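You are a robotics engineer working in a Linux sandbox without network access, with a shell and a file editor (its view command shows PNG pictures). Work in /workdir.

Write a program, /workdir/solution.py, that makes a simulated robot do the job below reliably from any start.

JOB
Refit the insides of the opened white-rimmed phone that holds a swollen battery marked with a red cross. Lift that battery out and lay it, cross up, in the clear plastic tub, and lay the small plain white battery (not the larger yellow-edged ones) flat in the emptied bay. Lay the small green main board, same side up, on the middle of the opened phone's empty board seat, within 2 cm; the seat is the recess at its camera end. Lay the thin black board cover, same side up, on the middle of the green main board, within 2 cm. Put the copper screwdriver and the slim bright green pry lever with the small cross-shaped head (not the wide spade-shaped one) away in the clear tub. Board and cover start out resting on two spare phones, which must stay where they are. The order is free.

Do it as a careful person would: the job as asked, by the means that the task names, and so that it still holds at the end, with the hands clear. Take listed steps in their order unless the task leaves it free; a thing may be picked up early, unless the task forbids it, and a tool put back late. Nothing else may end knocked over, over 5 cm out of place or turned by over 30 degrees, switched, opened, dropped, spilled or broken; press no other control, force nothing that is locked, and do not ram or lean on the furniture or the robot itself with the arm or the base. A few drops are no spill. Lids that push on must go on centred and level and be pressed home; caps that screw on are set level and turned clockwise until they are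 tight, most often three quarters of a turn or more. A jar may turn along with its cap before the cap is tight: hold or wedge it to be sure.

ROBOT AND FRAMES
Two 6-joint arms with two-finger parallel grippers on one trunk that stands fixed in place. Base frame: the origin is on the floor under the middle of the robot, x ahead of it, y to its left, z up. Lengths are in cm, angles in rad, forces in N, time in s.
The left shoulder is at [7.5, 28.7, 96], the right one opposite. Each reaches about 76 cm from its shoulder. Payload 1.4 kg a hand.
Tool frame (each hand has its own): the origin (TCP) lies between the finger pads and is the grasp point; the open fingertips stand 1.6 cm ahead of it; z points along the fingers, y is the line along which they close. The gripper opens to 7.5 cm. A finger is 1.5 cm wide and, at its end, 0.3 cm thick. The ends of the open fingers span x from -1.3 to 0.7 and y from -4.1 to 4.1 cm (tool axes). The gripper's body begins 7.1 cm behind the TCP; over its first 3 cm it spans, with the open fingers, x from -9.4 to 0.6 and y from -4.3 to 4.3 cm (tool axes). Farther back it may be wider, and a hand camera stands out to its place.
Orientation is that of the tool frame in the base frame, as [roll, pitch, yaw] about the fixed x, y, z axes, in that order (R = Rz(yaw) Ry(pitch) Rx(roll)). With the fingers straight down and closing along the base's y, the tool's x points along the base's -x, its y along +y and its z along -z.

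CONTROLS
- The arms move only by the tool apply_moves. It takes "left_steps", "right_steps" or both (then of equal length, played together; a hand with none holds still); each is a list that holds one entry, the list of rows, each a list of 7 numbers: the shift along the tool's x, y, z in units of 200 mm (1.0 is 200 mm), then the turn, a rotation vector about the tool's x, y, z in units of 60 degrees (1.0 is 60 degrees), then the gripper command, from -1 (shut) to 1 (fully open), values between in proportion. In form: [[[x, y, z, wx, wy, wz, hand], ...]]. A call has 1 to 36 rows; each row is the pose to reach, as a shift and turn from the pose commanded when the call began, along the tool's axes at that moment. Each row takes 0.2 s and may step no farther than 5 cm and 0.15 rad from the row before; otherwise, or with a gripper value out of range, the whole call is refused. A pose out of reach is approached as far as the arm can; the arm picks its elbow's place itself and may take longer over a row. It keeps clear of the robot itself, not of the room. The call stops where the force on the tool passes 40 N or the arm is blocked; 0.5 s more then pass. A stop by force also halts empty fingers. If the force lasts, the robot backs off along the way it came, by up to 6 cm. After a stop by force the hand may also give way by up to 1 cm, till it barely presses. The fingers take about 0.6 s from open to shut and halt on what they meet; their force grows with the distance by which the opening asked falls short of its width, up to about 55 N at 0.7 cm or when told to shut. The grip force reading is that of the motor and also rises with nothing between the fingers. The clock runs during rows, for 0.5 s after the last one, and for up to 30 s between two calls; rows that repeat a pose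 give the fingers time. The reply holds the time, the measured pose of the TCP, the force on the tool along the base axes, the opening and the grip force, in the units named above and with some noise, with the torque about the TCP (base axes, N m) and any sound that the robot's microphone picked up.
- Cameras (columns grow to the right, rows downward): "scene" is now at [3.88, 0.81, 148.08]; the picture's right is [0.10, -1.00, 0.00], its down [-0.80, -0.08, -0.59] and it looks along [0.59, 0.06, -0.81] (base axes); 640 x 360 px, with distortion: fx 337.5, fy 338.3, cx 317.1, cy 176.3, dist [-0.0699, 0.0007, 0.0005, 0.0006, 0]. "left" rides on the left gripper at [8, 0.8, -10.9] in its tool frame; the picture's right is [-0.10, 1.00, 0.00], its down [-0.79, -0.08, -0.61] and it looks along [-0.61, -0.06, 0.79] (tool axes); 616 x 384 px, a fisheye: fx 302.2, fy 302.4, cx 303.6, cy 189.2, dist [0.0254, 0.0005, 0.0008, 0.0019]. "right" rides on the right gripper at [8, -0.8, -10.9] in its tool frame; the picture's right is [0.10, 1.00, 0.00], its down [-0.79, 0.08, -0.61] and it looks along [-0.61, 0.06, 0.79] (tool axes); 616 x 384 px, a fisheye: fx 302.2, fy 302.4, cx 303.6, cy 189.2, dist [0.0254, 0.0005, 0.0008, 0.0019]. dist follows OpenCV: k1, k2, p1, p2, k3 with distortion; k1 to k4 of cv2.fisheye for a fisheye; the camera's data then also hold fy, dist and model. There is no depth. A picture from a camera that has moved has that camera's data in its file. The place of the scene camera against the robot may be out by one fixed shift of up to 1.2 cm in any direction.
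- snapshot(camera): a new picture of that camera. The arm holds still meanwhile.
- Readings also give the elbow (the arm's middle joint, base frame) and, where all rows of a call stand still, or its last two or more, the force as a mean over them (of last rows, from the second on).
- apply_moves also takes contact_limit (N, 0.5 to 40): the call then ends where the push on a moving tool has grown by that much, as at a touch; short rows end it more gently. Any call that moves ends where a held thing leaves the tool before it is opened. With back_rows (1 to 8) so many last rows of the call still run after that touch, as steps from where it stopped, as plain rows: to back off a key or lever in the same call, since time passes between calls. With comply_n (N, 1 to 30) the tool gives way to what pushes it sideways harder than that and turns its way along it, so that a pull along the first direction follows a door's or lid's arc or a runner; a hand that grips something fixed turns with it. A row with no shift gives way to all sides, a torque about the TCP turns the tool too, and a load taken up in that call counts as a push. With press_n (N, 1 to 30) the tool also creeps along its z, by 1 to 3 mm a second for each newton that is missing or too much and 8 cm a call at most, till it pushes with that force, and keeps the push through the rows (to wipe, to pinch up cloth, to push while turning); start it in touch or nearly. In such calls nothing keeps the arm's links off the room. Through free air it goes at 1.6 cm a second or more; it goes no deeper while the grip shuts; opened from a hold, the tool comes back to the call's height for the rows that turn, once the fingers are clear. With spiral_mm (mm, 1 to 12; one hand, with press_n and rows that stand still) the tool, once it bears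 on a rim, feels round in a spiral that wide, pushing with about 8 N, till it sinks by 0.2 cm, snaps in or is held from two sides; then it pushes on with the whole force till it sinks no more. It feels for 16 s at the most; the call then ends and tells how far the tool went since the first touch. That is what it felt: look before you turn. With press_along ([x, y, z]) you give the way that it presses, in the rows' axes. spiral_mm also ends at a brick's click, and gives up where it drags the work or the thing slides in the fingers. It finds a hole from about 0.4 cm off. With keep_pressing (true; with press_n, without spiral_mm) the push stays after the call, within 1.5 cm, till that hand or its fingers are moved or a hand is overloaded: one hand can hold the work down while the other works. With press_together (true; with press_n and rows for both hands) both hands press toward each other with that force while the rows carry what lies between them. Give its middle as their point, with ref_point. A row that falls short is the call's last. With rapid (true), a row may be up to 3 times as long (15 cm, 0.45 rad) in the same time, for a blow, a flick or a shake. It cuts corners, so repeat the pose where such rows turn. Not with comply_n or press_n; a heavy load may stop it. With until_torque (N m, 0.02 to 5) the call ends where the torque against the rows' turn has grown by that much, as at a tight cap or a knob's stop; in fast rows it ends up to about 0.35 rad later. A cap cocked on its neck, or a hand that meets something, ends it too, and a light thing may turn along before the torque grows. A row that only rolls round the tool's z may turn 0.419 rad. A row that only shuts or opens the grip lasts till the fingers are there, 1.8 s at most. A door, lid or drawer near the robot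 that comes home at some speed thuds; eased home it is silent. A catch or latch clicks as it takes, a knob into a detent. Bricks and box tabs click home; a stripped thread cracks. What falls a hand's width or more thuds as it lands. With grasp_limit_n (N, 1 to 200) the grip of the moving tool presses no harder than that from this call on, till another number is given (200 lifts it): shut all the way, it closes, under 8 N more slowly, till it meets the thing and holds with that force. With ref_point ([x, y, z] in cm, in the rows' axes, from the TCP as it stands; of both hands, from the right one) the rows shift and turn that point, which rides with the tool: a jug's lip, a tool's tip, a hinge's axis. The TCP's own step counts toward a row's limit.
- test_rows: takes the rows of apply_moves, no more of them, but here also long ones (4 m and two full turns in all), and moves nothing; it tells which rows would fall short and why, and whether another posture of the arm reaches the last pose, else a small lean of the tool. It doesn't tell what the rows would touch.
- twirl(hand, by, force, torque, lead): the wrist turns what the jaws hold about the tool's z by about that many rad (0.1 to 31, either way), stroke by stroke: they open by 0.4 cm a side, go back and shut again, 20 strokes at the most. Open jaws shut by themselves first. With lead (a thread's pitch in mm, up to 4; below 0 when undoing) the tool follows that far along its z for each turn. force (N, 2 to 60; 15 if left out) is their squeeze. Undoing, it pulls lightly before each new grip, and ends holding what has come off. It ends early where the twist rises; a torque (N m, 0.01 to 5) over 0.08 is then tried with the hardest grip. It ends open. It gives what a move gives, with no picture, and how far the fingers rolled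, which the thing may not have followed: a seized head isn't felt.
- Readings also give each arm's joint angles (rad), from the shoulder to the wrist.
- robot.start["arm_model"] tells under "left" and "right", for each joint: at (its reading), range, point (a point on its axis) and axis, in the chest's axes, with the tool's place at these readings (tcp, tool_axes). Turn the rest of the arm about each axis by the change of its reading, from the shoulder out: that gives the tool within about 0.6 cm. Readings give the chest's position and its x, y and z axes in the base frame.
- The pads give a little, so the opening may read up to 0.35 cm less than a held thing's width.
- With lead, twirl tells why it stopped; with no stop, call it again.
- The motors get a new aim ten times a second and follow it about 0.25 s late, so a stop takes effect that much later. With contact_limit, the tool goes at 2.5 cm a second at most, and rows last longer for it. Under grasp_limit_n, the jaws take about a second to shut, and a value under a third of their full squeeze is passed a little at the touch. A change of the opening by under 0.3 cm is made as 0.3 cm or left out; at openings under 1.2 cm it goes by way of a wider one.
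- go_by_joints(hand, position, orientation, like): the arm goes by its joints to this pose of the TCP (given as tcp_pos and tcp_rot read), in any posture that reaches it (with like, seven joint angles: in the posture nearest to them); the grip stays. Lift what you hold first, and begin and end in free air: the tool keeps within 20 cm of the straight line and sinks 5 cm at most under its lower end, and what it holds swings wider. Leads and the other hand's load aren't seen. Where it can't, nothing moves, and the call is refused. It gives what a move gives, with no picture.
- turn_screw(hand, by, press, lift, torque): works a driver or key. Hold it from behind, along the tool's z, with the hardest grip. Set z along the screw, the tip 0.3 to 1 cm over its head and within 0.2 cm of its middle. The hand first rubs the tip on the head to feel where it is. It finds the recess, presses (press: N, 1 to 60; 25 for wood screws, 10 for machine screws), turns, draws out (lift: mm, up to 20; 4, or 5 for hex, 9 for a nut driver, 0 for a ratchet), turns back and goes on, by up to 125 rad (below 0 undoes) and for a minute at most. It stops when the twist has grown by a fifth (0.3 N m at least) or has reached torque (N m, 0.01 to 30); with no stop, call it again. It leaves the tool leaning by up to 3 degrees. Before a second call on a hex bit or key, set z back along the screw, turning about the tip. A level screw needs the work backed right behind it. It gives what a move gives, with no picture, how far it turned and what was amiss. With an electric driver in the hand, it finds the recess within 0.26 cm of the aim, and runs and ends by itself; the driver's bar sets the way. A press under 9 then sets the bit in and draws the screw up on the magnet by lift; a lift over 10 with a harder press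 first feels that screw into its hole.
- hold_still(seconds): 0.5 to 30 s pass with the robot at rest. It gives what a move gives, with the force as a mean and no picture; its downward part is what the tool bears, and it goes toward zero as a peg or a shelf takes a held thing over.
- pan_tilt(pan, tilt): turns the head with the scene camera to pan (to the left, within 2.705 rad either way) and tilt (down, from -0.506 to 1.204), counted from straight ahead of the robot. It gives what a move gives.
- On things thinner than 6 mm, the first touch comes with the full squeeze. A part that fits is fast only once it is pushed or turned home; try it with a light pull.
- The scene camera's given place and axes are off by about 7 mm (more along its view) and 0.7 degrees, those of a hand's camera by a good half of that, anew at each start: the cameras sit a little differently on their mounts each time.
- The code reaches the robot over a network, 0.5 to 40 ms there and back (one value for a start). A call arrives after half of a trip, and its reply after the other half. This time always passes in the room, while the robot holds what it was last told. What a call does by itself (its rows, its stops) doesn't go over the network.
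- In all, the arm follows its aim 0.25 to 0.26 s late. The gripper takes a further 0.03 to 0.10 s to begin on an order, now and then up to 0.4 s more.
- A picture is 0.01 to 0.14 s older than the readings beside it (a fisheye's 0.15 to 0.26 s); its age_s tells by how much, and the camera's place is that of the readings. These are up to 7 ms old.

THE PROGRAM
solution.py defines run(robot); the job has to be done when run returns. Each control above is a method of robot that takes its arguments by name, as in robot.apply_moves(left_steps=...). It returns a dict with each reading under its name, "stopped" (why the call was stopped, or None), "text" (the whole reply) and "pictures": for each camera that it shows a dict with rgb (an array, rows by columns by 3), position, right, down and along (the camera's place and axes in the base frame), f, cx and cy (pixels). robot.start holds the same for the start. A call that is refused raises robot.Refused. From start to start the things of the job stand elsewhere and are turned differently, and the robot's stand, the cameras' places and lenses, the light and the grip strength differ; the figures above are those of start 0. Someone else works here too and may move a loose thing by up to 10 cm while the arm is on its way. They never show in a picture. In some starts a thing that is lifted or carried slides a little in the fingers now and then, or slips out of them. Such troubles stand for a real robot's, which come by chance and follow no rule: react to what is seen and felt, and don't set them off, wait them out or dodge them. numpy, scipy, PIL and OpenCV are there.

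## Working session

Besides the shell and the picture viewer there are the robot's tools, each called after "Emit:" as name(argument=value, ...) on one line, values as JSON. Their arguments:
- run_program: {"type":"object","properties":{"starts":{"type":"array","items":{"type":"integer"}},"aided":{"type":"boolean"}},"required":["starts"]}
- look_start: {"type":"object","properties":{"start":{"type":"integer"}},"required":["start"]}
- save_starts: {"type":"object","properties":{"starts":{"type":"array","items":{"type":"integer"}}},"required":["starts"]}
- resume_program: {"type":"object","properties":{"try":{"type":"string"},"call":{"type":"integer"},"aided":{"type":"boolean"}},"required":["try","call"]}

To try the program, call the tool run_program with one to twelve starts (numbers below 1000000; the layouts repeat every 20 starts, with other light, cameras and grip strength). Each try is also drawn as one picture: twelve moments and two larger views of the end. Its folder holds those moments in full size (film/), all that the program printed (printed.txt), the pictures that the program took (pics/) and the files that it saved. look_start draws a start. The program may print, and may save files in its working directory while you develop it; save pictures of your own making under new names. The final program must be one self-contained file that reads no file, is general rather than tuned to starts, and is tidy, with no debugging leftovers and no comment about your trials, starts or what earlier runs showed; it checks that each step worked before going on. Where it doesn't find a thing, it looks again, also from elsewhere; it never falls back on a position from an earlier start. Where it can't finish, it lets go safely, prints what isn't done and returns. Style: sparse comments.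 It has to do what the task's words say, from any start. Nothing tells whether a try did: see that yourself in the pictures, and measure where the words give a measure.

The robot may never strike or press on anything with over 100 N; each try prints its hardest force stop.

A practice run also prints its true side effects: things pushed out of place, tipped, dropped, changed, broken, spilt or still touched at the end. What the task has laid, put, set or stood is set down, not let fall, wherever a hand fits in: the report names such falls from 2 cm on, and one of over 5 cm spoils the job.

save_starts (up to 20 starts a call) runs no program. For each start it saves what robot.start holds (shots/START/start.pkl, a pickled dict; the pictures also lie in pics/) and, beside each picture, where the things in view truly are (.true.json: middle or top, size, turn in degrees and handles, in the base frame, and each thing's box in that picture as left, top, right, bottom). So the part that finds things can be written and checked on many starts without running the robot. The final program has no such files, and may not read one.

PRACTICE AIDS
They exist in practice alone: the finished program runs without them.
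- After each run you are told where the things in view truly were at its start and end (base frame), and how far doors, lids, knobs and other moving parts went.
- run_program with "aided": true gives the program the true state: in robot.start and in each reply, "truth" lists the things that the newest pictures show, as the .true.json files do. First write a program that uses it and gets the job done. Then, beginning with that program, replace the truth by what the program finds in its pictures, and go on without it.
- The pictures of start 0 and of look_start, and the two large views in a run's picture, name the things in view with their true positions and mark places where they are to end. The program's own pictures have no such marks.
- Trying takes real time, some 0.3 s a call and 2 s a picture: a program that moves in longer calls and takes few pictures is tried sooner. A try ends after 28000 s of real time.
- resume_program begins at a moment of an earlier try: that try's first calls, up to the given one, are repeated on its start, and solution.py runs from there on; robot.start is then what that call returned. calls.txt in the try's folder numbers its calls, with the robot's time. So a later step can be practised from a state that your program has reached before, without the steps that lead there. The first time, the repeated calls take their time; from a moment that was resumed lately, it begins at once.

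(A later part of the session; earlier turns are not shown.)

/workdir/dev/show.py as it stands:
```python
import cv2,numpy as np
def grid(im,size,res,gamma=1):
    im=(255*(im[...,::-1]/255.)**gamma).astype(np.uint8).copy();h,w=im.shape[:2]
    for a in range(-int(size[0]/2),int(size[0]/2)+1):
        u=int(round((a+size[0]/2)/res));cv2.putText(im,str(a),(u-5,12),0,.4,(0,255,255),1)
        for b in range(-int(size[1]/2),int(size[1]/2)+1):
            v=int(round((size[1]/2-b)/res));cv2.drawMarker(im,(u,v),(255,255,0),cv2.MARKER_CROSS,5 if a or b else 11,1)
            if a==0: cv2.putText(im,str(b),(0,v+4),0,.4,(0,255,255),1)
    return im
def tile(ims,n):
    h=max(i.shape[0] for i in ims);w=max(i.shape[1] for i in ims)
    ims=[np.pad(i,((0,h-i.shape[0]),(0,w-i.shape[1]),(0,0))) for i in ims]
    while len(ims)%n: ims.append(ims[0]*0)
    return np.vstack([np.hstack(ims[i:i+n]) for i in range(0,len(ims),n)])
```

```bash
cd /workdir; cat dev/src/30_shapes.py; cat dev/lib.py; cat dev/kin.py
```

```text
# ---------------------------------------------------------------- recognising things

LIGHT, RED, YELLOW, ANY = range(4)
CHANNELS = np.array([[0, 0.4, 0.6], [1, -1, 0], [0, 1, -1]], np.float32)
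WHITE, GREY, GREEN, COPPER, DULL = range(5)


def ramp(x, low, high):
    return np.clip((x - low) / (high - low), 0, 1)


def colour_classes(rgb):
    """How well each pixel fits WHITE, GREY, GREEN, COPPER and DULL, from -1 to 1."""
    r, g, b = np.moveaxis(rgb, -1, 0)
    top, low = rgb.max(-1), rgb.min(-1)
    saturation = (top - low) / (top + 20)
    warmth = (g - b) / (abs(r - b) + 8)
    grey = ramp(saturation, 0.45, 0.25)
    return 2 * np.stack([
        ramp(saturation, 0.34, 0.2) * ramp(low, 50, 100),
        grey * ramp(top, 40, 80),
        ramp((g - np.maximum(r, b)) / (g + 20), 0.1, 0.28),
        ramp(warmth, 0.02, 0.15) * ramp(warmth, 0.72, 0.58) * ramp(r - b, 8, 25),
        ramp((np.maximum(r, g) - b) / (top + 30), 0.4, 0.22)], -1) - 1


def box(x0, x1, y0, y1):
    return [(x0, y0), (x1, y0), (x1, y1), (x0, y1), (x0, y0)]


def ring(x, y, radius, corners=8):
    turns = np.linspace(0, 2 * np.pi, corners + 1)
    return list(zip(x + radius * np.cos(turns), y + radius * np.sin(turns)))


def rounded(length, width, radius):
    path = [(sx * (length / 2 - radius) + radius * np.cos(a), sy * (width / 2 - radius) + radius * np.sin(a))
            for k, (sx, sy) in enumerate(((1, 1), (-1, 1), (-1, -1), (1, -1)))
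            for a in (k + np.linspace(0, 1, 4)) * np.pi / 2]
    return path + path[:1]


def edge(path, z, channel, sign=1, foot=None, step=0.4, half=0.0):
    """Points of an edge whose channel is higher (sign 1) or lower on the path's left.

    Where the camera sees the wall under the edge, the edge shows at the height foot.
    """
    rows = []
    for a, b in zip(np.array(path[:-1], float), np.array(path[1:], float)):
        count = max(1, round(norm(b - a) / step))
        out = np.array([b[1] - a[1], a[0] - b[0]]) / norm(b - a)
        for t in (np.arange(count) + 0.5) / count:
            rows.append([*(a + t * (b - a)), z, z if foot is None else foot, *out, channel, sign, half])
    return rows


def stroke(path, z, channel, width, sign=1, step=0.5):
    return [row for way in (path, path[::-1]) for row in edge(way, z, channel, sign, None, step, width / 2)]


def spots(points, z, colour):
    return [[x, y, z, colour] for x, y in points]


def lattice(xs, ys):
    return [(x, y) for x in xs for y in ys]


class Shape:
    """The look of a thing, with the origin in the middle of its underside."""

    def __init__(self, size, edges, colours=(), period=2 * np.pi):
        self.size, self.period = np.array(size), period
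        edges, colours = np.array(edges), np.array(colours).reshape(-1, 4)
        self.points, self.foot, self.half = edges[:, :3], edges[:, 3], edges[:, 8]
        self.out = np.c_[edges[:, 4:6], np.zeros(len(edges))]
        self.channel, self.sign = edges[:, 6].astype(int), edges[:, 7]
        self.spots, self.colour = colours[:, :3], colours[:, 3].astype(int)

    def edges(self, pose, camera, finest):
        """Edge points and their outward directions; thin strokes are widened to finest."""
        points, out = pose(self.points), self.out @ pose.R.T
        wall = ((camera.p - points) * out).sum(1) > 0
        points += np.outer(wall * (self.foot - self.points[:, 2]), pose.R[:, 2])
        return points + out * np.where(self.half > 0, np.maximum(self.half, finest), 0)[:, None], out

    def solid(self, pose, margin=0.0):
        x, y = self.size[:2] / 2 + margin
        return pose([(a, b, z) for a in (-x, x) for b in (-y, y) for z in (0, self.size[2])])


def battery_edges(top, white_from):
    x, y, band = 3.24, 2.9, 2.8
    return (edge([(band, y), (white_from, y)], top, LIGHT, foot=0.05)
            + edge([(white_from, -y), (band, -y)], top, LIGHT, foot=0.05)
            + edge([(band, -1.8), (band, y)], top, LIGHT)
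            + stroke([(band + 0.22, -1.8), (band + 0.22, y)], top, YELLOW, 0.44, step=0.6))


AROUND_CROSS = [(-2.2, 0), (1.2, 0), (-0.4, 1.7), (-0.4, -1.7)] + lattice((-1.2, 0.4, 2.0), (-2.4, 2.4))
ON_CROSS = [(-0.4 + t, s * t) for t in (-1.3, -0.9, -0.5, 0, 0.5, 0.9, 1.3) for s in (-1, 1)]
SHIELDS = [(-2.22, 0.34, -1.97, 0.3), (0.6, 2.58, -2.08, -0.22), (-0.2, 1.67, 0.66, 2.1)]
LEVER_SIDE = [(4.9, 0), (4.4, 0.4), (4.15, 1.0), (3.5, 0.85), (3.3, 0.35), (-4.9, 0.35)]

SHAPES = {
    "phone": Shape(
        (14.8, 7.5, 0.7),
        edge(rounded(14.8, 7.5, 1.05), 0.7, LIGHT, foot=0.15, step=0.6)
        + edge([(1.8, -3.53), (6.4, -3.53)], 0.6, LIGHT, -1)
        + edge([(6.4, 3.53), (1.8, 3.53)], 0.6, LIGHT, -1)
        + edge([(7.18, -2.7), (7.18, 2.7)], 0.6, LIGHT, -1, step=0.6)
        + edge(box(-6.88, -5.8, 0.85, 2.38), 0.72, LIGHT)
        + [row for x, y in lattice((2.05, 4.35, 6.65), (-3.1, 3.1)) for row in edge(ring(x, y, 0.3, 5), 0.6, YELLOW)],
        spots(lattice((3, 4.4, 5.8), (-2, 0, 2)), 0.5, DULL)),
    "tub": Shape((17.4, 12.4, 4.0), stroke(rounded(17.0, 12.0, 1.9), 4.0, LIGHT, 0.44, step=0.8), period=np.pi),
    "spare phone": Shape(
        (11.5, 6.0, 1.0), edge(rounded(11.4, 6.0, 0.7), 1.0, RED, -1, foot=0.5, step=0.5),
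        spots(lattice((-5, -3, -1, 1, 3, 5), (-2.3, 0, 2.3)), 1.0, DULL), period=np.pi),
    "swollen battery": Shape(
        (6.5, 5.8, 0.8),
        battery_edges(0.42, -2.8) + edge([(-2.8, 2.9), (-2.8, -2.9)], 0.42, RED)
        + stroke([(-2.05, -1.65), (1.25, 1.65)], 0.82, RED, 0.25, step=0.3)
        + stroke([(-2.05, 1.65), (1.25, -1.65)], 0.82, RED, 0.25, step=0.3),
        spots(AROUND_CROSS, 0.7, WHITE)),
    "white battery": Shape(
        (6.5, 5.8, 0.4),
        battery_edges(0.4, -3.24) + edge([(-3.24, 2.9), (-3.24, -2.9)], 0.4, LIGHT, foot=0.05),
        spots(AROUND_CROSS + ON_CROSS, 0.4, WHITE)),
    "main board": Shape(
        (5.4, 5.0, 0.2),
        edge(box(-2.7, 2.7, -2.5, 2.5), 0.1, RED, -1, foot=0.0, step=0.6)
        + [row for shield in SHIELDS for row in edge(box(*shield), 0.2, LIGHT, foot=0.12, step=0.3)],
        spots([((x0 + x1) / 2 + a, (y0 + y1) / 2 + b) for x0, x1, y0, y1 in SHIELDS
               for a, b in lattice((-0.5, 0, 0.5), (-0.35, 0.35))], 0.2, GREY)
        + spots(lattice((-2.2, 0, 2.2), (-2, 0, 2)), 0.1, DULL)),
    "board cover": Shape(
        (5.4, 6.9, 0.15),
        edge(ring(0, 0, 0.88, 6), 0.13, LIGHT, step=0.22)
        + edge([(2.4, 3.45), (-2.4, 3.45)], 0.1, LIGHT, -1, foot=0.0, step=0.6)
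        + edge([(-2.4, -3.45), (2.4, -3.45)], 0.1, LIGHT, -1, foot=0.0, step=0.6)
        + stroke([(-1.55, -1.18), (1.28, -1.18), (1.28, 1.18), (-1.55, 1.18)], 0.12, LIGHT, 0.08, step=1.0)
        + stroke([(0.4, 2.6), (-1.55, 2.6), (-1.55, -2.6), (0.7, -2.6)], 0.12, LIGHT, 0.08, step=1.0)
        + stroke([(2.2, -1.7), (2.2, -0.3)], 0.15, LIGHT, 0.58, step=0.35)
        + edge(box(-2.47, -2.13, 0.9, 1.3), 0.15, LIGHT, step=0.2)
        + edge(box(0.55, 1.27, 1.95, 2.36), 0.15, LIGHT, step=0.3)
        + edge(ring(1.92, 1.78, 0.46), 0.15, LIGHT),
        spots(lattice((-2, -0.7, 0.7, 2), (-3, -1.6, 1.6, 3)), 0.1, DULL)),
    "screwdriver": Shape(
        (11.5, 0.8, 0.75),
        stroke([(-5.6, 0), (3.4, 0)], 0.37, ANY, 0.74, step=0.35)
        + stroke([(1.5, 0), (3.4, 0)], 0.37, LIGHT, 0.7) + stroke([(3.9, 0), (5.6, 0)], 0.3, LIGHT, 0.22)
        + edge([(-5.75, 0.3), (-5.75, -0.3)], 0.37, ANY, step=0.2),
        spots(lattice(np.linspace(-5.4, 1.0, 16), (-0.1, 0.1)), 0.45, COPPER)
        + spots(lattice(np.linspace(1.6, 4.0, 8), (0,)), 0.45, GREY)),
    "pry lever": Shape(
        (9.8, 1.9, 0.5),
        edge(LEVER_SIDE + [(x, -y) for x, y in LEVER_SIDE[::-1]], 0.3, RED, -1, foot=0.05),
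        spots(lattice(np.linspace(-4.5, 4.4, 20), (0,)) + lattice((3.7, 4.0), (-0.55, 0.55)), 0.3, GREEN)),
}


def gradients(rgb):
    """Unit-like gradients of the three channels, and the doubled direction of any edge."""
    rgb = blur(rgb, 0.9)
    values = rgb @ CHANNELS.T
    values[..., 0] = np.log(values[..., 0] + 15)
    values[..., 1:] *= 3 / (rgb.sum(-1, keepdims=True) + 60)
    gx, gy = np.gradient(values, axis=(0, 1))
    slope = gx + 1j * gy
    doubled = (slope ** 2).sum(-1) / ((abs(slope) ** 2).sum(-1) + 0.04 ** 2)
    return slope / np.hypot(abs(slope), 0.025), doubled


def candidates(view, shape, low, high, z, yaws=None, count=4):
    """The best poses of a shape that lies flat at height z with its middle between low and high."""
    middle = np.r_[(np.asarray(low) + high) / 2, z]
    cell = float(np.clip(1.0 * norm(middle - view.pose.p) / view.focal[0], 0.11, 0.22))
    radius = norm(shape.size[:2]) / 2
    if yaws is None:
        yaws = (0, shape.period)
    level = z + np.median(shape.points[:, 2])
    border = int(radius / cell) + 14
    grid = plane_grid(low - border * cell, high + (border + 1) * cell, cell, level)
    pixels = view.project(grid)
    rgb, shown = sample(blur(view.rgb, 0.7) if view.fisheye else view.rgb, pixels), view.shows(pixels)
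    slope, doubled = gradients(rgb)
    classes = np.moveaxis(colour_classes(rgb) * shown[..., None], -1, 0).astype(np.float32, order="C")
    ways = np.exp(2j * np.pi * np.arange(24) / 24).astype(np.complex64)
    maps = {}
    for channel in set(shape.channel):
        for k, way in enumerate(ways):
            along = (doubled / way ** 2 if channel == ANY else -slope[..., channel] / way).real * shown
            maps[channel, k] = (along if channel == ANY else along * abs(along)).astype(np.float32)
    rows, cols = np.array(shown.shape) - 2 * border
    ray = middle - view.pose.p

    def cells(points):
        flat = points[:, :2] + np.outer(level - points[:, 2], ray[:2] / ray[2]) - middle[:2]
        return np.clip(np.round(flat / cell).astype(int) + border, 0, 2 * border)

    found = []
    for yaw in np.arange(yaws[0], yaws[1] + 1e-6, min(1.6 * cell / radius, 0.12)):
        pose = lying(*middle, yaw)
        points, out = shape.edges(pose, view.pose, 1.2 * cell)
        turn = np.round(np.arctan2(out[:, 1] * shape.sign, out[:, 0] * shape.sign) * 12 / np.pi).astype(int) % 24
        layers = [maps[key] for key in zip(shape.channel, turn)] + [classes[c] for c in shape.colour]
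        total = np.zeros((rows, cols), np.float32)
        for layer, (i, j) in zip(layers, cells(np.vstack([points, pose(shape.spots)])).tolist()):
            total += layer[i:i + rows, j:j + cols]
        for _ in range(2):
            i, j = np.unravel_index(total.argmax(), total.shape)
            found.append((total[i, j], lying(*grid[i + border, j + border, :2], z, yaw)))
            total[max(i - 15, 0):i + 15, max(j - 15, 0):j + 15] = -1e3
    kept = []
    for _, pose in sorted(found, key=lambda item: -item[0]):
        if all(norm(pose.p - k.p) > 1.0 or abs(wrap(pose.yaw - k.yaw, shape.period)) > 0.4 for k in kept):
            kept.append(pose)
            if len(kept) == count:
                break
    return kept


def edge_offsets(view, pixels, across, channel, sign, reach):
    """Distance in pixels from each point to the nearest fitting edge along across, and its strength."""
    steps = np.arange(-reach - 1.5, reach + 1.6, 0.5)
    along = across[:, ::-1] * (1, -1)
    line = pixels[:, None] + steps[:, None] * across[:, None]
    rgb = sum(sample(view.rgb, line + k * along[:, None]) for k in (-1, 0, 1)) / 3
    drop = (rgb[:, :-4] + rgb[:, 1:-3] - rgb[:, 3:-1] - rgb[:, 4:]) / 2
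    drop /= rgb.mean((1, 2))[:, None, None] + 25
    index = np.arange(len(pixels))
    response = (drop @ CHANNELS.T)[index, :, channel % ANY] * sign[:, None]
    response[channel == ANY] = norm(drop[channel == ANY]) * 0.7
    steps = steps[2:-2]
    best = 1 + (response * (1 - 0.5 * (steps / (reach + 1)) ** 2))[:, 1:-1].argmax(1)
    a, b, c = (response[index, best + k] for k in (-1, 0, 1))
    peak = (b >= a) & (b >= c) & (b > 0)
    offset = steps[best] + peak * 0.25 * (c - a) / np.maximum(2 * b - a - c, 1e-6)
    return offset, peak * b ** 2 / (b ** 2 + 0.08 ** 2)


class Sighting:
    """A shape fitted to one picture; leeway is how far each pose coordinate may stray."""

    FLAT = (1, 1, 1e-4, 1e-5, 1e-5, 0.3)
    LOOSE = (1, 1, 0.5, 0.1, 0.1, 0.3)

    def __init__(self, view, shape, pose, leeway=FLAT):
        self.view, self.shape, self.pose = view, shape, pose
        prior = np.diag(np.array(leeway) ** -2.0)
        pixel = norm(pose.p - view.pose.p) / view.focal[0]
        for reach in (max(0.3 / pixel, 2), max(0.2 / pixel, 2), 2.5, 2, 2):
            points, across, offset, strength, shown = self.measure(pixel, reach)
            moves = [np.broadcast_to(axis, points.shape) for axis in np.eye(3)]
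            moves += [np.cross(axis, points - self.pose.p) for axis in np.eye(3)]
            pixels = view.project(points)
            J = np.stack([((view.project(points + 1e-3 * m) - pixels) * across).sum(1) * 1e3 for m in moves], 1)
            step = np.zeros(6)
            for scale in (reach, 0.5 * reach, 0.35 * reach):
                weight = strength * shown / (1 + ((offset - J @ step) / scale) ** 2) ** 2 / 0.7 ** 2
                self.certainty = (J.T * weight) @ J
                step = np.linalg.solve(self.certainty + prior, (J.T * weight) @ offset + prior @ self.pose.step_to(pose))
            self.pose = self.pose.nudged(step)
        _, _, self.offset, strength, shown = self.measure(pixel, 2.5)
        pixels = view.project(self.pose(np.vstack([shape.spots, [0, 0, 0]])))
        tones = colour_classes(sample(view.rgb, pixels))[np.arange(len(shape.colour)), shape.colour]
        self.marks = np.r_[strength * np.exp(-(self.offset / 1.3) ** 2), tones]
        self.shown = np.r_[shown, view.shows(pixels)[:-1]]
        self.seen = self.shown.mean()
        self.score = (self.marks * self.shown).sum() / (self.shown.sum() + 0.1 * (~self.shown).sum())

    def measure(self, pixel, reach):
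        points, out = self.shape.edges(self.pose, self.view.pose, pixel)
        pixels = self.view.project(points)
        along = self.view.project(points + 0.01 * np.cross(self.pose.R[:, 2], out)) - pixels
        across = along[:, ::-1] * (1, -1) / (norm(along)[:, None] + 1e-12)
        across *= np.sign(((self.view.project(points + 0.01 * out) - pixels) * across).sum(1))[:, None]
        offset, strength = edge_offsets(self.view, pixels, across, self.shape.channel, self.shape.sign, reach)
        return points, across, offset, strength, self.view.shows(pixels)


def search(view, shape, low, high, z, yaws=None, leeway=Sighting.FLAT):
    poses = candidates(view, shape, np.array(low, float), np.array(high, float), z, yaws)
    return sorted((Sighting(view, shape, pose, leeway) for pose in poses), key=lambda s: -s.score)


import os
os.environ['OMP_NUM_THREADS']=os.environ['OPENBLAS_NUM_THREADS']='1'
import glob,pickle,sys,time,json
for _f in sorted(glob.glob('/workdir/dev/src/*.py')): exec(compile(open(_f).read(),_f,'exec'))
np.set_printoptions(precision=2,suppress=True,linewidth=200)
from show import grid as gridded, tile
def ortho(v,pose,size,res,z=0,g=1):
    a=np.arange(-size[0]/2,size[0]/2+1e-6,res);b=np.arange(-size[1]/2,size[1]/2+1e-6,res);A,B=np.meshgrid(a,-b)
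    return gridded(np.clip(sample(v.rgb,v.project(pose(np.stack([A,B,A*0+z],-1))),cv2.INTER_CUBIC),0,255),size,res,g)
def layout(s):
    T={}
    for f in glob.glob(f'/workdir/shots/{s%20}/pics/*.true.json'):
        for t in json.load(open(f))['things']:
            if 'centre' in t and 'yaw' in t:T[t['name']]=t
    c=T['opened phone']['centre']
    T['small phone']=dict(centre=[c[0]+9,c[1]+13,76.5],size=[5.9,11.6,1],yaw=0,foot_top_z=[76,77])
    return T
def true_solids(T):
    out=[]
    for n,t in T.items():
        s=t['size'][:2] if n!='screwdriver' else [1,13]
        out.append(lying(*t['centre'][:2],0,np.radians(t['yaw']))([(a*(s[0]/2+.7),b*(s[1]/2+.7),z) for a in(-1,1) for b in(-1,1) for z in(76,t['foot_top_z'][1])]))
    return out
NAMES={'phone':('opened phone',90,0),'tub':('parts tub',0,0),'swollen battery':('swollen battery',90,-.22),'white battery':('spare battery',90,-.22),'main board':('main board',0,0),'board cover':('board cover',90,0),'screwdriver':('screwdriver',90,-.4),'pry lever':('pry lever',-90,0),'spare phone':('small phone',90,0)}
def true_pose(T,n):
    k,dy,dx=NAMES[n];t=T[k];f=lying(*t['centre'][:2],{'screwdriver':76.2,'swollen battery':76.35}.get(n,t['foot_top_z'][0]),np.radians(t['yaw']+dy));return f@Frame((dx,0,0))
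def overlay(s,size=None,res=.02,g=.8):
    sh=s.shape;size=size or tuple(np.ceil(sh.size[:2]+1.5));v=s.view;z=np.median(sh.points[:,2])
    im=ortho(v,s.pose,size,res,z,g)
    P,_=sh.edges(s.pose,v.pose,0);inv=s.pose.inverse();P=inv(P);c=inv(v.pose.p);P=c+(P-c)*((z-c[2])/(P[:,2]-c[2]))[:,None]
    for p,m,w in zip(P,s.marks,s.shown): cv2.circle(im,(int(round((p[0]+size[0]/2)/res)),int(round((size[1]/2-p[1])/res))),2,(128,128,128) if not w else (0,255,0) if m>.5 else (255,0,255),-1)
    return im
def segments(sh):
    key=np.c_[sh.out[:,:2].round(2),sh.channel,sh.sign,(sh.points*sh.out).sum(1).round(2),sh.points[:,2]]
    return np.r_[0,np.cumsum(abs(np.diff(key,axis=0)).max(1)>1e-3)]
def regress(sights,minn=1):
    sh=sights[0].shape;seg=segments(sh);rows=[]
    for s in sights:
        v=s.view;px=norm(s.pose.p-v.pose.p)/v.focal[0]
        P,ac,off,st,shown=s.measure(px,3.5);out=sh.out@s.pose.R.T;u=v.project(P)
        a=((v.project(P+1e-3*out)-u)*ac).sum(1)*1e3;b=((v.project(P+1e-3*s.pose.R[:,2])-u)*ac).sum(1)*1e3
        wall=(((v.pose.p-P)*out).sum(1)>0)&(sh.foot!=sh.points[:,2])
        rows.append(np.c_[seg,a,b*~wall,b*wall,off,st*shown])
    R=np.vstack(rows);o=[]
    for k in range(seg.max()+1):
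        r=R[R[:,0]==k];x=np.zeros(3);m=seg==k
        if m.sum()<minn:continue
        for _ in range(8):
            w=r[:,5]/(1+(r[:,4]-r[:,1:4]@x)**2)/m.sum();x=np.linalg.solve((r[:,1:4].T*w)@r[:,1:4]+np.diag([1,8,8]),(r[:,1:4].T*w)@r[:,4])
        o.append('c%d%+d(%.2f %.2f %.2f)n(%.1f %.1f): d%+.2f z%+.2f f%+.2f s%.1f'%(sh.channel[m][0],sh.sign[m][0],*sh.points[m].mean(0),*sh.out[m][0,:2],*x,r[:,5].mean()))
    for i in range(0,len(o),3):print('  '+' | '.join(o[i:i+3]))
import numpy as np, cv2
from scipy.spatial.transform import Rotation as Rot
DOWN=np.diag([-1.,1.,-1.])
def rv(v): return cv2.Rodrigues(np.asarray(v,float))[0]
def logR(R): return Rot.from_matrix(R).as_rotvec()
def down(yaw=0.,lean=0.): return rv([0,0,yaw])@rv([0,lean,0])@DOWN
class Kin:
    def __init__(s,m,chest):
        s.at=np.array(m['at']);s.rng=np.array(m['range']);s.pt=np.array(m['point'])+chest;s.ax=np.array(m['axis']);s.tcp=np.array(m['tcp'])+chest;s.R=np.array(m['tool_axes']).T
    def fk(s,q):
        R=np.eye(3);t=np.zeros(3);A=[];P=[]
        for i in range(7):
            A.append(R@s.ax[i]);P.append(R@s.pt[i]+t)
            Ri=rv(s.ax[i]*(q[i]-s.at[i]))
            t=t+R@(s.pt[i]-Ri@s.pt[i]);R=R@Ri
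        p=R@s.tcp+t;A=np.array(A);P=np.array(P)
        return p,R@s.R,np.vstack([np.cross(A,p-P).T,A.T]),P
    def ik(s,p,R,q=None):
        q=s.at.copy() if q is None else np.array(q)
        W=np.array([1,1,1,20,20,20.])
        for _ in range(60):
            pp,RR,J,_=s.fk(q);e=np.r_[p-pp,logR(R@RR.T)]*W
            if np.linalg.norm(e)<.02:break
            J=J*W[:,None];d=np.linalg.solve(J.T@J+1*np.eye(7),J.T@e)
            q=np.clip(q+d*min(1,.5/np.abs(d).max()),s.rng[:,0],s.rng[:,1])
        return q,np.linalg.norm(e)
```

```bash
cd /workdir; cat solution.py; cat dev/exp_base.py; cat dev/show.py
```

```text
import numpy as np, cv2
from scipy.spatial.transform import Rotation as Rot
DOWN=np.diag([-1.,1.,-1.])
def rv(v): return cv2.Rodrigues(np.asarray(v,float))[0]
def logR(R): return Rot.from_matrix(R).as_rotvec()
def down(yaw=0.,lean=0.): return rv([0,0,yaw])@rv([0,lean,0])@DOWN
class Kin:
    def __init__(s,m,chest):
        s.at=np.array(m['at']);s.rng=np.array(m['range']);s.pt=np.array(m['point'])+chest;s.ax=np.array(m['axis']);s.tcp=np.array(m['tcp'])+chest;s.R=np.array(m['tool_axes']).T
    def fk(s,q):
        R=np.eye(3);t=np.zeros(3);A=[];P=[]
        for i in range(7):
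            A.append(R@s.ax[i]);P.append(R@s.pt[i]+t)
            Ri=rv(s.ax[i]*(q[i]-s.at[i]))
            t=t+R@(s.pt[i]-Ri@s.pt[i]);R=R@Ri
        p=R@s.tcp+t;A=np.array(A);P=np.array(P)
        return p,R@s.R,np.vstack([np.cross(A,p-P).T,A.T]),P
    def ik(s,p,R,q=None):
        q=s.at.copy() if q is None else np.array(q)
        W=np.array([1,1,1,20,20,20.])
        for _ in range(60):
            pp,RR,J,_=s.fk(q);e=np.r_[p-pp,logR(R@RR.T)]*W
            if np.linalg.norm(e)<.02:break
            J=J*W[:,None];d=np.linalg.solve(J.T@J+1*np.eye(7),J.T@e)
            q=np.clip(q+d*min(1,.5/np.abs(d).max()),s.rng[:,0],s.rng[:,1])
        return q,np.linalg.norm(e)
import pickle,time
np.set_printoptions(precision=2,suppress=True,linewidth=200)
LOG=[]
class A:
    def __init__(s,robot,h):
        s.robot=robot;s.h=h;st=robot.start;s.k=Kin(st['arm_model'][h],np.array(st['chest position']));s.read(st);s.cp,s.cR=s.p,s.R;s.g=1.
    def read(s,r):
        s.r=r;s.p=np.array(r[s.h+'_tcp_pos']);s.R=Rot.from_euler('xyz',r[s.h+'_tcp_rot']).as_matrix();s.q=np.array(r[s.h+'_joint angles']);s.F=np.array(r.get(s.h+'_mean force',r[s.h+'_contact_force']))
    def lean(s,p,yaw,l0=0):
        for l in range(l0,60,2):
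            R=down(yaw,-np.radians(l));q,e=s.k.ik(np.array(p,float),R)
            if e<.1 and q[3]>.35 and q[4]<1.45: return R
    def move(s,p,R,step=3,hold=1,tag='',**kw):
        p=np.array(p,float);n=max(1,int(np.ceil(max(np.linalg.norm(p-s.cp)/step,np.linalg.norm(logR(s.cR.T@R))/.12))))
        d=np.r_[s.cR.T@(p-s.cp)/20,logR(s.cR.T@R)/(np.pi/3)]
        r=s.robot.apply_moves(**{s.h+'_steps':[[list(map(float,d*min(1,(i+1)/n)))+[s.g] for i in range(n+hold)]]},**kw)
        s.cp,s.cR=p,R;s.read(r)
        print(tag,s.h[0],p,s.p-p,np.degrees(logR(s.R@R.T)).round(1),'F',s.F.round(1),'fk',round(np.linalg.norm(s.k.fk(s.q)[0]-s.p),2),r['stopped'],[k+str(v) for k,v in r.items() if k not in s.robot.start and 'mean' not in k and 'allow' not in k])
        return r
    def snap(s,tag=''):
        r=s.robot.snapshot(camera=s.h);r['read']=s.r;r['tag']=tag;LOG.append(r);print('pic',len(LOG)-1)
def truth(r):
    t=r['truth'];return {x['name']:x for x in (t if isinstance(t,list) else t['things']) if 'centre' in x}
def run(robot):
    import sys;sys.stdout=open('out.txt','w',buffering=1)
    L,R=A(robot,'left'),A(robot,'right')
    L.move([22,42,100],down(.3));R.move([22,-45,100],down(-.3))
    robot.pan_tilt(pan=-.1,tilt=1.05);r=robot.snapshot(camera='scene');LOG.append(r);T={**truth(robot.start),**truth(r)}
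    def at(n,dz): return np.r_[T[n]['centre'][:2],T[n]['foot_top_z'][1]+1.6+dz]
    def go(a,p,yaw,tag,l0=0):
        Rr=a.lean(p,yaw,l0)
        if Rr is not None: a.move(p,Rr,tag=tag);a.snap(tag)
    def near(n,period): return np.radians((T[n]['yaw']+period/2)%period-period/2)
    ph=at('opened phone',0)
    go(R,ph+[-3,-10,12],.2,'over')
    go(R,at('swollen battery',5),0,'old');go(R,at('swollen battery',1.5),0,'old')
    c=R.cp.copy()
    for ax in range(3):
        for i,d in enumerate([.1,.2,.3,.4,.6,.8,.7,.6,.5,.4,.2,0]):
            p=c.copy();p[ax]+=d;R.move(p,R.cR,tag='step')
            if i in(5,11):R.snap('step')
    go(R,at('screwdriver',4),0,'driver');go(R,at('screwdriver',1.5),0,'driver')
    go(R,at('pry lever',4),1.57,'pry');go(R,at('pry lever',2.5),1.57,'pry')
    go(R,at('spare battery',6),near('spare battery',90),'new');go(R,at('spare battery',2),near('spare battery',90),'new')
    R.move(R.cp+[0,0,5],R.cR)
    go(R,at('parts tub',3),0,'tub')
    R.move([22,-45,100],down(-.3))
    go(L,ph+[-2,12,12],-.2,'over')
    go(L,at('main board',5),near('main board',90),'board');go(L,at('main board',1.5),near('main board',90),'board')
    go(L,at('board cover',5),0,'cover');go(L,at('board cover',1.5),0,'cover')
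    p=np.r_[ph[:2]+[0,26],79.];go(L,p+[0,0,1],0,'touch');L.move(p,L.cR);L.snap('touch')
    for i in range(16):
        L.move(L.cp-[0,0,.2],L.cR,hold=2,tag='down')
        if i%3==2:L.snap('down')
        if L.F[2]>16:break
    L.move(p,L.cR,tag='up');L.snap('up')
    r=L.move(p-[0,0,3.5],L.cR,step=.15,contact_limit=4,tag='contact');print(r['text']);L.snap('contact')
    L.move(L.cp+[0,0,3],L.cR,tag='up3');L.move(L.cp-[0,0,1],L.cR,tag='dn1')
    pickle.dump(LOG,open('log.pkl','wb'))
import pickle,time
np.set_printoptions(precision=2,suppress=True,linewidth=200)
LOG=[]
class A:
    def __init__(s,robot,h):
        s.robot=robot;s.h=h;st=robot.start;s.k=Kin(st['arm_model'][h],np.array(st['chest position']));s.read(st);s.cp,s.cR=s.p,s.R;s.g=1.
    def read(s,r):
        s.r=r;s.p=np.array(r[s.h+'_tcp_pos']);s.R=Rot.from_euler('xyz',r[s.h+'_tcp_rot']).as_matrix();s.q=np.array(r[s.h+'_joint angles']);s.F=np.array(r.get(s.h+'_mean force',r[s.h+'_contact_force']))
    def lean(s,p,yaw,l0=0):
        for l in range(l0,60,2):
            R=down(yaw,-np.radians(l));q,e=s.k.ik(np.array(p,float),R)
            if e<.1 and q[3]>.35 and q[4]<1.45: return R
    def move(s,p,R,step=3,hold=1,tag='',**kw):
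        p=np.array(p,float);n=max(1,int(np.ceil(max(np.linalg.norm(p-s.cp)/step,np.linalg.norm(logR(s.cR.T@R))/.12))))
        d=np.r_[s.cR.T@(p-s.cp)/20,logR(s.cR.T@R)/(np.pi/3)]
        r=s.robot.apply_moves(**{s.h+'_steps':[[list(map(float,d*min(1,(i+1)/n)))+[s.g] for i in range(n+hold)]]},**kw)
        s.cp,s.cR=p,R;s.read(r)
        print(tag,s.h[0],p,s.p-p,np.degrees(logR(s.R@R.T)).round(1),'F',s.F.round(1),'fk',round(np.linalg.norm(s.k.fk(s.q)[0]-s.p),2),r['stopped'],[k+str(v) for k,v in r.items() if k not in s.robot.start and 'mean' not in k and 'allow' not in k])
        return r
    def snap(s,tag=''):
        r=s.robot.snapshot(camera=s.h);r['read']=s.r;r['tag']=tag;LOG.append(r);print('pic',len(LOG)-1)
def truth(r):
    t=r['truth'];return {x['name']:x for x in (t if isinstance(t,list) else t['things']) if 'centre' in x}
import cv2,numpy as np
def grid(im,size,res,gamma=1):
    im=(255*(im[...,::-1]/255.)**gamma).astype(np.uint8).copy();h,w=im.shape[:2]
    for a in range(-int(size[0]/2),int(size[0]/2)+1):
        u=int(round((a+size[0]/2)/res));cv2.putText(im,str(a),(u-5,12),0,.4,(0,255,255),1)
        for b in range(-int(size[1]/2),int(size[1]/2)+1):
            v=int(round((size[1]/2-b)/res));cv2.drawMarker(im,(u,v),(255,255,0),cv2.MARKER_CROSS,5 if a or b else 11,1)
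            if a==0: cv2.putText(im,str(b),(0,v+4),0,.4,(0,255,255),1)
    return im
def tile(ims,n):
    h=max(i.shape[0] for i in ims);w=max(i.shape[1] for i in ims)
    ims=[np.pad(i,((0,h-i.shape[0]),(0,w-i.shape[1]),(0,0))) for i in ims]
    while len(ims)%n: ims.append(ims[0]*0)
    return np.vstack([np.hstack(ims[i:i+n]) for i in range(0,len(ims),n)])
```

View /workdir/start0/pics/000_scene.png

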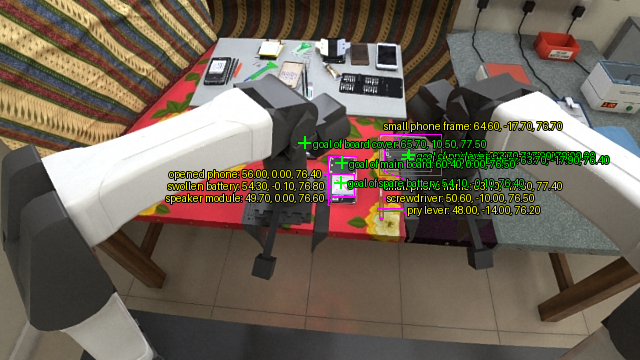

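```bash
cd /workdir; ls runs/005_start1 runs/005_start1/pics | head -90; cat runs/005_start1/out.txt | cut -c1-200; python -c "
import pickle
s=pickle.load(open('shots/0/start.pkl','rb'))
for k,v in s.items():
    if k not in('pictures','text'): print(k,v)
print(s['text'])
"
```

```text
runs/005_start1:
calls.txt
film
film.png
log.pkl
out.txt
pics
printed.txt
solution.py
v.pkl
vt.pkl

runs/005_start1/pics:
000_left.json
000_left.png
000_right.json
000_right.png
000_scene.json
000_scene.png
005_scene.json
005_scene.png
007_right.json
007_right.png
010_right.json
010_right.png
012_right.json
012_right.png
020_right.json
020_right.png
028_right.json
028_right.png
036_right.json
036_right.png
044_right.json
044_right.png
052_right.json
052_right.png
060_right.json
060_right.png
062_right.json
062_right.png
064_right.json
064_right.png
067_right.json
067_right.png
069_right.json
069_right.png
071_right.json
071_right.png
074_right.json
074_right.png
077_right.json
077_right.png
081_left.json
081_left.png
083_left.json
083_left.png
086_left.json
086_left.png
088_left.json
088_left.png
090_left.json
090_left.png
092_left.json
092_left.png
095_left.json
095_left.png
099_left.json
099_left.png
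104_left.json
104_left.png
108_left.json
108_left.png
113_left.json
113_left.png
118_left.json
118_left.png
121_left.json
121_left.png
123_left.json
123_left.png
 l [ 22.  42. 100.] [-0.08  0.22 -0.02] [ 0.3 -0.2 -0.3] F [ 0.   1.3 -0.5] fk 0.02 None []
 r [ 22. -45. 100.] [-0.12  0.26  0.06] [-0.3  0.2  0.2] F [-2.7  3.7 -3.5] fk 0.05 None []
over r [38.  -5.  90.3] [ 0.04 -0.11  0.37] [ 0.3 -0.2  0.3] F [-5.6 -5.  -1.4] fk 0.05 None []
pic 1
old r [39.4  4.9 83.8] [ 0.05 -0.15  0.53] [ 0.4 -0.4  0.1] F [-1.7 -2.4  0.1] fk 0.06 None []
pic 2
old r [39.4  4.9 80.3] [0.17 0.15 0.86] [ 0.6 -0.7  0.1] F [-2.2 -3.   1.3] fk 0.07 None []
pic 3
step r [39.5  4.9 80.3] [0.03 0.1  0.63] [ 0.4 -0.4  0.1] F [-3.2 -2.7  0.8] fk 0.08 None []
step r [39.6  4.9 80.3] [-0.02  0.05  0.58] [ 0.4 -0.4 -0. ] F [-6.4 -5.3  0.5] fk 0.04 None []
step r [39.7  4.9 80.3] [-0.06  0.1   0.49] [ 0.4 -0.4 -0. ] F [-5.4 -5.2 -0.4] fk 0.03 None []
step r [39.8  4.9 80.3] [0.   0.15 0.49] [ 0.4 -0.5 -0.1] F [-6.1 -5.2 -0.1] fk 0.03 None []
step r [40.   4.9 80.3] [-0.02  0.18  0.54] [ 0.5 -0.5 -0.2] F [-0.7 -0.8 -0.2] fk 0.03 None []
step r [40.2  4.9 80.3] [-0.08  0.26  0.49] [ 0.4 -0.4 -0.2] F [-6.5 -5.2  0.1] fk 0.06 None []
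pic 4
step r [40.1  4.9 80.3] [0.01 0.26 0.39] [ 0.4 -0.5 -0.2] F [-0.3  2.3  1.3] fk 0.02 None []
step r [40.   4.9 80.3] [0.08 0.29 0.39] [ 0.4 -0.4 -0.1] F [ 0.7 -0.2  1.1] fk 0.06 None []
step r [39.9  4.9 80.3] [-0.16  0.03 -0.19] [-0.2  0.3 -0.1] F [3.3 3.  0.7] fk 0.06 None []
step r [39.8  4.9 80.3] [-0.25 -0.1  -0.51] [-0.5  0.5 -0.1] F [ 4.4  4.4 -0.4] fk 0.04 None []
step r [39.6  4.9 80.3] [-0.19 -0.09 -0.65] [-0.6  0.6 -0. ] F [ 5.5  5.3 -0.8] fk 0.05 None []
step r [39.4  4.9 80.3] [-0.14 -0.2  -0.69] [-0.6  0.7  0.1] F [ 9.2  7.  -0.1] fk 0.03 None []
pic 5
step r [39.4  5.  80.3] [-0.17 -0.29 -0.71] [-0.6  0.7  0.1] F [ 4.5  4.4 -1.2] fk 0.01 None []
step r [39.4  5.1 80.3] [-0.18 -0.35 -0.72] [-0.7  0.7  0.1] F [ 0.7 -0.2 -0.6] fk 0.07 None []
step r [39.4  5.2 80.3] [-0.15 -0.32 -0.55] [-0.5  0.5  0.1] F [-1.1 -2.2 -1. ] fk 0.04 None []
step r [39.4  5.3 80.3] [ 0.01 -0.24 -0.21] [-0.2  0.2  0.1] F [-1.7 -3.4 -1. ] fk 0.06 None []
step r [39.4  5.5 80.3] [ 0.27 -0.14  0.39] [ 0.4 -0.5  0.1] F [-4.  -4.5  0.1] fk 0.02 None []
step r [39.4  5.7 80.3] [ 0.22 -0.11  0.51] [ 0.4 -0.4  0.1] F [-6.  -6.3 -1. ] fk 0.03 None []
pic 6
step r [39.4  5.6 80.3] [ 0.24 -0.    0.51] [ 0.5 -0.5  0.1] F [-4.6 -4.8  0.6] fk 0.03 None []
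step r [39.4  5.5 80.3] [0.2  0.03 0.4 ] [ 0.4 -0.4  0.1] F [2.1 1.1 0.1] fk 0.04 None []
step r [39.4  5.4 80.3] [0.13 0.05 0.2 ] [ 0.2 -0.2  0.1] F [2.3 1.9 0.9] fk 0.03 None []
step r [39.4  5.3 80.3] [-0.09 -0.12 -0.31] [-0.3  0.3  0. ] F [3.7 4.3 0.1] fk 0.05 None []
step r [39.4  5.1 80.3] [-0.17 -0.04 -0.53] [-0.5  0.5 -0. ] F [ 5.6  4.4 -0.4] fk 0.06 None []
step r [39.4  4.9 80.3] [-0.28 -0.09 -0.81] [-0.7  0.7 -0.1] F [ 5.4  5.2 -0.7] fk 0.05 None []
pic 7
step r [39.4  4.9 80.4] [-0.33 -0.15 -0.7 ] [-0.6  0.7 -0.1] F [ 5.3  5.3 -0.9] fk 0.08 None []
step r [39.4  4.9 80.5] [-0.37 -0.19 -0.79] [-0.7  0.8 -0.1] F [-0.4 -0.6 -1.9] fk 0.05 None []
step r [39.4  4.9 80.6] [-0.35 -0.2  -0.87] [-0.7  0.8 -0.1] F [-3.5 -2.4 -0.7] fk 0.03 None []
step r [39.4  4.9 80.7] [-0.37 -0.15 -0.93] [-0.7  0.8 -0.1] F [ 2.6  1.3 -1.1] fk 0.07 None []
step r [39.4  4.9 80.9] [-0.42 -0.24 -1.06] [-0.9  0.9 -0.1] F [ 0.3  0.5 -1.9] fk 0.04 None []
step r [39.4  4.9 81.1] [-0.43 -0.22 -1.12] [-0.8  0.9 -0.1] F [-0.4  0.5 -1.8] fk 0.05 None []
pic 8
step r [39.4  4.9 81. ] [-0.31 -0.12 -0.85] [-0.6  0.7 -0.1] F [-0.3 -1.  -2.2] fk 0.06 None []
step r [39.4  4.9 80.9] [-0.3  -0.12 -0.74] [-0.6  0.7 -0.1] F [-0.3  0.2 -2.4] fk 0.07 None []
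step r [39.4  4.9 80.8] [-0.29 -0.11 -0.64] [-0.6  0.6 -0.1] F [-1.5 -0.3 -1.7] fk 0.05 None []
step r [39.4  4.9 80.7] [-0.28 -0.1  -0.54] [-0.6  0.6 -0.1] F [-1.4 -0.9 -1.4] fk 0.05 None []
step r [39.4  4.9 80.5] [-0.2   0.01 -0.37] [-0.3  0.4 -0.1] F [ 4.3  3.6 -0.1] fk 0.04 None []
step r [39.4  4.9 80.3] [-0.23 -0.03 -0.38] [-0.4  0.4 -0.1] F [ 2.7  1.6 -1.3] fk 0.04 None []
pic 9
driver r [35.6 -5.  83. ] [-0.1   0.08 -0.39] [-0.4  0.5 -0.2] F [ 3.9  3.5 -0.3] fk 0.05 None []
pic 10
driver r [35.6 -5.  80.5] [0.22 0.29 0.7 ] [ 0.5 -0.8 -0.2] F [-1.7  0.   1.7] fk 0.02 None []
pic 11
pry r [33.  -9.  82.1] [-0.04 -0.18 -0.25] [-0.4  0.4 -0.4] F [ 1.2  0.3 -1. ] fk 0.02 None []
pic 12
pry r [33.  -9.  80.6] [0.24 0.15 0.55] [ 0.6 -0.7 -0.3] F [-1.1 -1.   1.3] fk 0.06 None []
pic 13
new r [ 32.3 -28.6  84. ] [ 0.26  0.15 -0.24] [-0.1  0.1  0.5] F [ 3.4  1.7 -0.6] fk 0.02 None []
pic 14
new r [ 32.3 -28.6  80. ] [0.29 0.18 0.31] [-0.1 -0.4  0.4] F [ 0.7 -0.1  1.9] fk 0.04 None []
pic 15
 r [ 32.3 -28.6  85. ] [-0.23  0.05 -0.33] [-0.2  0.8  0.3] F [-0.2  1.1 -1.5] fk 0.02 None []
tub r [ 47.3 -19.1  84.6] [ 0.15 -0.04  0.18] [-0.  -0.6  0.3] F [-6.5 -2.2 -0.8] fk 0.04 None []
pic 16
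 r [ 22. -45. 100.] [ 0.04  0.1  -0.46] [0.2 0.7 0. ] F [-1.2  1.9 -3. ] fk 0.06 None []
over l [39.  17.  90.3] [-0.1   0.12  0.22] [-0.3 -0.2 -0.1] F [-5.2  1.5 -1.3] fk 0.04 None []
pic 17
board l [49.4 15.1 83.8] [ 0.11 -0.22  0.52] [-0.2 -0.7  0.1] F [ 6.1 -2.4  1.9] fk 0.02 None []
pic 18
board l [49.4 15.1 80.3] [ 0.18 -0.28  0.75] [-0.2 -0.9 -0. ] F [ 1.5 -1.5  1.4] fk 0.04 None []
pic 19
cover l [36.  19.  83.8] [-0.27 -0.2  -0.11] [ 0.3  0.8 -0.6] F [ 4.4 -1.1 -0.4] fk 0.04 None []
pic 20
cover l [36.  19.  80.3] [ 0.02 -0.23  0.56] [-0.1 -0.6 -0.5] F [-0.7  0.2  0.8] fk 0.06 None []
pic 21
touch l [41. 31. 80.] [-0.14 -0.01  0.18] [ 0.4 -0.4  0.1] F [-5.6  0.   1.1] fk 0.04 None []
pic 22
 l [41. 31. 79.] [-0.05  0.02  0.4 ] [ 0.4 -0.2  0.1] F [-1.3  0.   1.3] fk 0.08 None []
pic 23
down l [41.  31.  78.8] [-0.07  0.03  0.43] [0.4 0.  0.1] F [-2.  -0.6  1.6] fk 0.05 None []
down l [41.  31.  78.6] [0.01 0.03 0.47] [ 0.4 -0.2  0.1] F [-2.4 -0.5  2. ] fk 0.07 None []
down l [41.  31.  78.4] [0.09 0.03 0.49] [ 0.4 -0.3 -0. ] F [-1.2 -0.5  1.5] fk 0.07 None []
pic 24
down l [41.  31.  78.2] [0.12 0.04 0.49] [ 0.4 -0.3 -0. ] F [-2.  -0.7  1.5] fk 0.05 None []
down l [41. 31. 78.] [0.16 0.01 0.54] [ 0.4 -0.4 -0. ] F [-1.  -0.1  1.6] fk 0.04 None []
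down l [41.  31.  77.8] [0.26 0.04 0.49] [ 0.4 -0.5 -0. ] F [-0.1 -0.2  1.6] fk 0.05 None []
pic 25
down l [41.  31.  77.6] [0.27 0.01 0.53] [ 0.4 -0.5 -0. ] F [-0.3 -0.4  2.1] fk 0.04 None []
down l [41.  31.  77.4] [0.3  0.03 0.53] [ 0.4 -0.5 -0. ] F [-0.3 -0.1  1.5] fk 0.03 None []
down l [41.  31.  77.2] [0.33 0.06 0.52] [ 0.4 -0.6  0. ] F [ 0.1 -0.4  1.9] fk 0.03 None []
pic 26
down l [41. 31. 77.] [0.34 0.07 0.61] [ 0.3 -0.6  0. ] F [ 1.6 -0.2  3.2] fk 0.05 None []
down l [41.  31.  76.8] [0.35 0.05 0.79] [ 0.3 -0.6  0. ] F [ 1.3 -0.1  3.6] fk 0.04 None []
down l [41.  31.  76.6] [0.35 0.03 0.98] [ 0.3 -0.6  0. ] F [-1.3  0.2  5. ] fk 0.05 None []
pic 27
down l [41.  31.  76.4] [0.35 0.02 1.16] [ 0.3 -0.6  0. ] F [-1.4  0.2  6.2] fk 0.07 None []
down l [41.  31.  76.2] [0.36 0.03 1.37] [ 0.3 -0.6 -0.1] F [-2.2  0.5  6.6] fk 0.03 None []
down l [41. 31. 76.] [0.36 0.02 1.55] [ 0.3 -0.6 -0.1] F [-1.9  0.3  7.8] fk 0.05 None []
pic 28
down l [41.  31.  75.8] [0.36 0.01 1.74] [ 0.2 -0.6 -0.1] F [-2.1  0.1  9. ] fk 0.04 None []
up l [41. 31. 79.] [-0.54 -0.03 -0.64] [ 0.2  1.3 -0.1] F [ 1.2  0.  -3.1] fk 0.02 None []
pic 29
contact l [41.  31.  75.5] [-0.53  0.03  2.83] [ 0.2  1.3 -0. ] F [ 0.4  0.  -0.3] fk 0.02 stopped in row 3 (left hand): the force on the tool changed by as much as was asked; the commanded pose now l
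clock: 96.5
left_tcp_pos: [40.47, 31.03, 78.33]
left_tcp_rot: [3.138, -0.023, 3.141]
left_contact_force: [0.4, 0.0, -0.3]
left_moment: [0.01, 0.05, 0.02]
left_finger_gap: 7.51
left_grasp_force: 0.1
left_joint angles: [-0.024, 0.682, 0.0, 1.73, 0.754, 1.576, -0.024]
left_elbow: [24.6, 30.5, 116.51]
right_tcp_pos: [22.08, -44.97, 99.66]
right_tcp_rot: [-3.138, -0.007, 2.84]
right_contact_force: [0.2, 0.5, -0.4]
right_moment: [0.02, 0.0, 0.0]
right_finger_gap: 7.51
right_grasp_force: 0.1
right_joint angles: [-0.672, -0.04, 0.0, 1.799, 1.386, 1.576, -0.372]
right_elbow: [6.71, -30.61, 122.41]
left joints allow a turn about the tool's z of: [2.094, -2.094]
chest position: [0.0, 0.0, 96.01]
chest axes: [[1.0, 0.0, 0.0], [0.0, 1.0, 0.0], [0.0, 0.0, 1.0]]
head pan, tilt: [-0.101, 1.049]
stopped in row 3 (left hand): the force on the tool changed by as much as was asked; the commanded pose now lies on the row's line, as far along as the tool got
pic 30
up3 l [41.  31.  78.5] [-0.8   0.01  2.29] [ 0.2  2.2 -0. ] F [-0.7  1.7 -1.8] fk 0.06 None []
dn1 l [41.  31.  77.5] [-0.42  0.04  3.  ] [ 0.2  1.1 -0. ] F [3.7 0.4 1.2] fk 0.09 None []
stopped None
clock 0.0
left_tcp_pos [26.01, 8.1, 99.16]
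left_tcp_rot [-3.133, -0.002, 3.141]
left_contact_force [0.3, 1.0, -0.2]
left_moment [-0.03, 0.03, 0.01]
left_finger_gap 7.5
left_grasp_force 0.0
left_joint angles [0.728, 0.209, 0.0, 1.548, 1.381, 1.562, 0.728]
left_elbow [11.59, 25.0, 121.81]
right_tcp_pos [29.69, -15.42, 99.13]
right_tcp_rot [-3.138, 0.007, -3.138]
right_contact_force [0.0, 0.2, -0.2]
right_moment [-0.01, 0.02, 0.01]
right_finger_gap 7.5
right_grasp_force 0.0
right_joint angles [0.483, 0.166, 0.0, 1.599, 1.372, 1.578, 0.48]
right_elbow [11.61, -27.0, 122.01]
chest position [0.0, 0.0, 95.99]
chest axes [[1.0, -0.0002, 0.0], [0.0002, 1.0, 0.0], [0.0, 0.0, 1.0]]
head pan, tilt [0.096, 0.941]
arm_model {'left': {'at': [0.72693, 0.20892, 0.0, 1.54741, 1.38038, 1.56259, 0.72745], 'range': [[-2.58309, 3.01942], [-1.53589, 2.05949], [0.0, 0.0], [0.03491, 3.05433], [-1.53589, 1.53589], [0.03491, 3.10669], [-2.05949, 2.05949]], 'point': [[6.0, 30.0, -4.09], [7.49, 28.67, 0.0], [7.49, 28.67, 0.0], [11.58, 25.03, 25.83], [30.4, 8.29, 27.2], [33.38, 5.64, 19.82], [30.42, 8.23, 16.27]], 'axis': [[0.0, 0.0, -1.0], [0.6646, 0.7472, 0.0], [0.0, 0.0, 0.0], [0.6646, 0.7472, 0.0], [0.6646, 0.7472, 0.0], [0.7472, -0.6646, 0.0049], [0.0018, 0.0094, 1.0]], 'slides': [False, False, False, False, False, False, False], 'tcp': [26.0, 8.11, 3.18], 'tool_axes': [[-1.0, -0.0003, 0.0018], [-0.0004, 1.0, -0.0094], [-0.0018, -0.0094, -1.0]]}, 'right': {'at': [0.48258, 0.16598, 0.0, 1.5989, 1.37235, 1.57778, 0.47962], 'range': [[-2.58309, 3.01942], [-1.53589, 2.05949], [0.0, 0.0], [0.03491, 3.05433], [-1.53589, 1.53589], [0.03491, 3.10669], [-2.05949, 2.05949]], 'point': [[6.0, -30.0, -4.09], [7.77, -29.07, 0.0], [7.77, -29.07, 0.0], [11.63, -27.05, 26.04], [33.95, -15.35, 27.2], [37.48, -13.5, 19.82], [34.01, -15.35, 16.27]], 'axis':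 [[0.0, 0.0, 1.0], [-0.4641, 0.8858, 0.0], [0.0, 0.0, 0.0], [-0.4641, 0.8858, 0.0], [-0.4641, 0.8858, 0.0], [-0.8858, -0.4641, -0.0043], [0.007, -0.0041, -1.0]], 'slides': [False, False, False, False, False, False, False], 'tcp': [29.7, -15.42, 3.14], 'tool_axes': [[-1.0, -0.003, -0.007], [-0.0029, 1.0, -0.0042], [0.007, -0.0041, -1.0]]}}
clock: 0.0
left_tcp_pos: [26.01, 8.1, 99.16]
left_tcp_rot: [-3.133, -0.002, 3.141]
left_contact_force: [0.3, 1.0, -0.2]
left_moment: [-0.03, 0.03, 0.01]
left_finger_gap: 7.5
left_grasp_force: 0.0
left_joint angles: [0.728, 0.209, 0.0, 1.548, 1.381, 1.562, 0.728]
left_elbow: [11.59, 25.0, 121.81]
right_tcp_pos: [29.69, -15.42, 99.13]
right_tcp_rot: [-3.138, 0.007, -3.138]
right_contact_force: [0.0, 0.2, -0.2]
right_moment: [-0.01, 0.02, 0.01]
right_finger_gap: 7.5
right_grasp_force: 0.0
right_joint angles: [0.483, 0.166, 0.0, 1.599, 1.372, 1.578, 0.48]
right_elbow: [11.61, -27.0, 122.01]
chest position: [0.0, 0.0, 95.99]
chest axes: [[1.0, -0.0002, 0.0], [0.0002, 1.0, 0.0], [0.0, 0.0, 1.0]]
head pan, tilt: [0.096, 0.941]
```

```bash
cd /workdir/dev; cat > t.py <<'E'
from lib import *
L=pickle.load(open('/workdir/runs/005_start1/log.pkl','rb'))
ims=[list(L[i]['pictures'].values())[0]['rgb'][...,::-1] for i in (0,1,3,11,13,15,16,19,21)]
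cv2.imwrite('/workdir/pics/a.png',tile(ims,3))
E
python t.py
```

```text
(no output)
```

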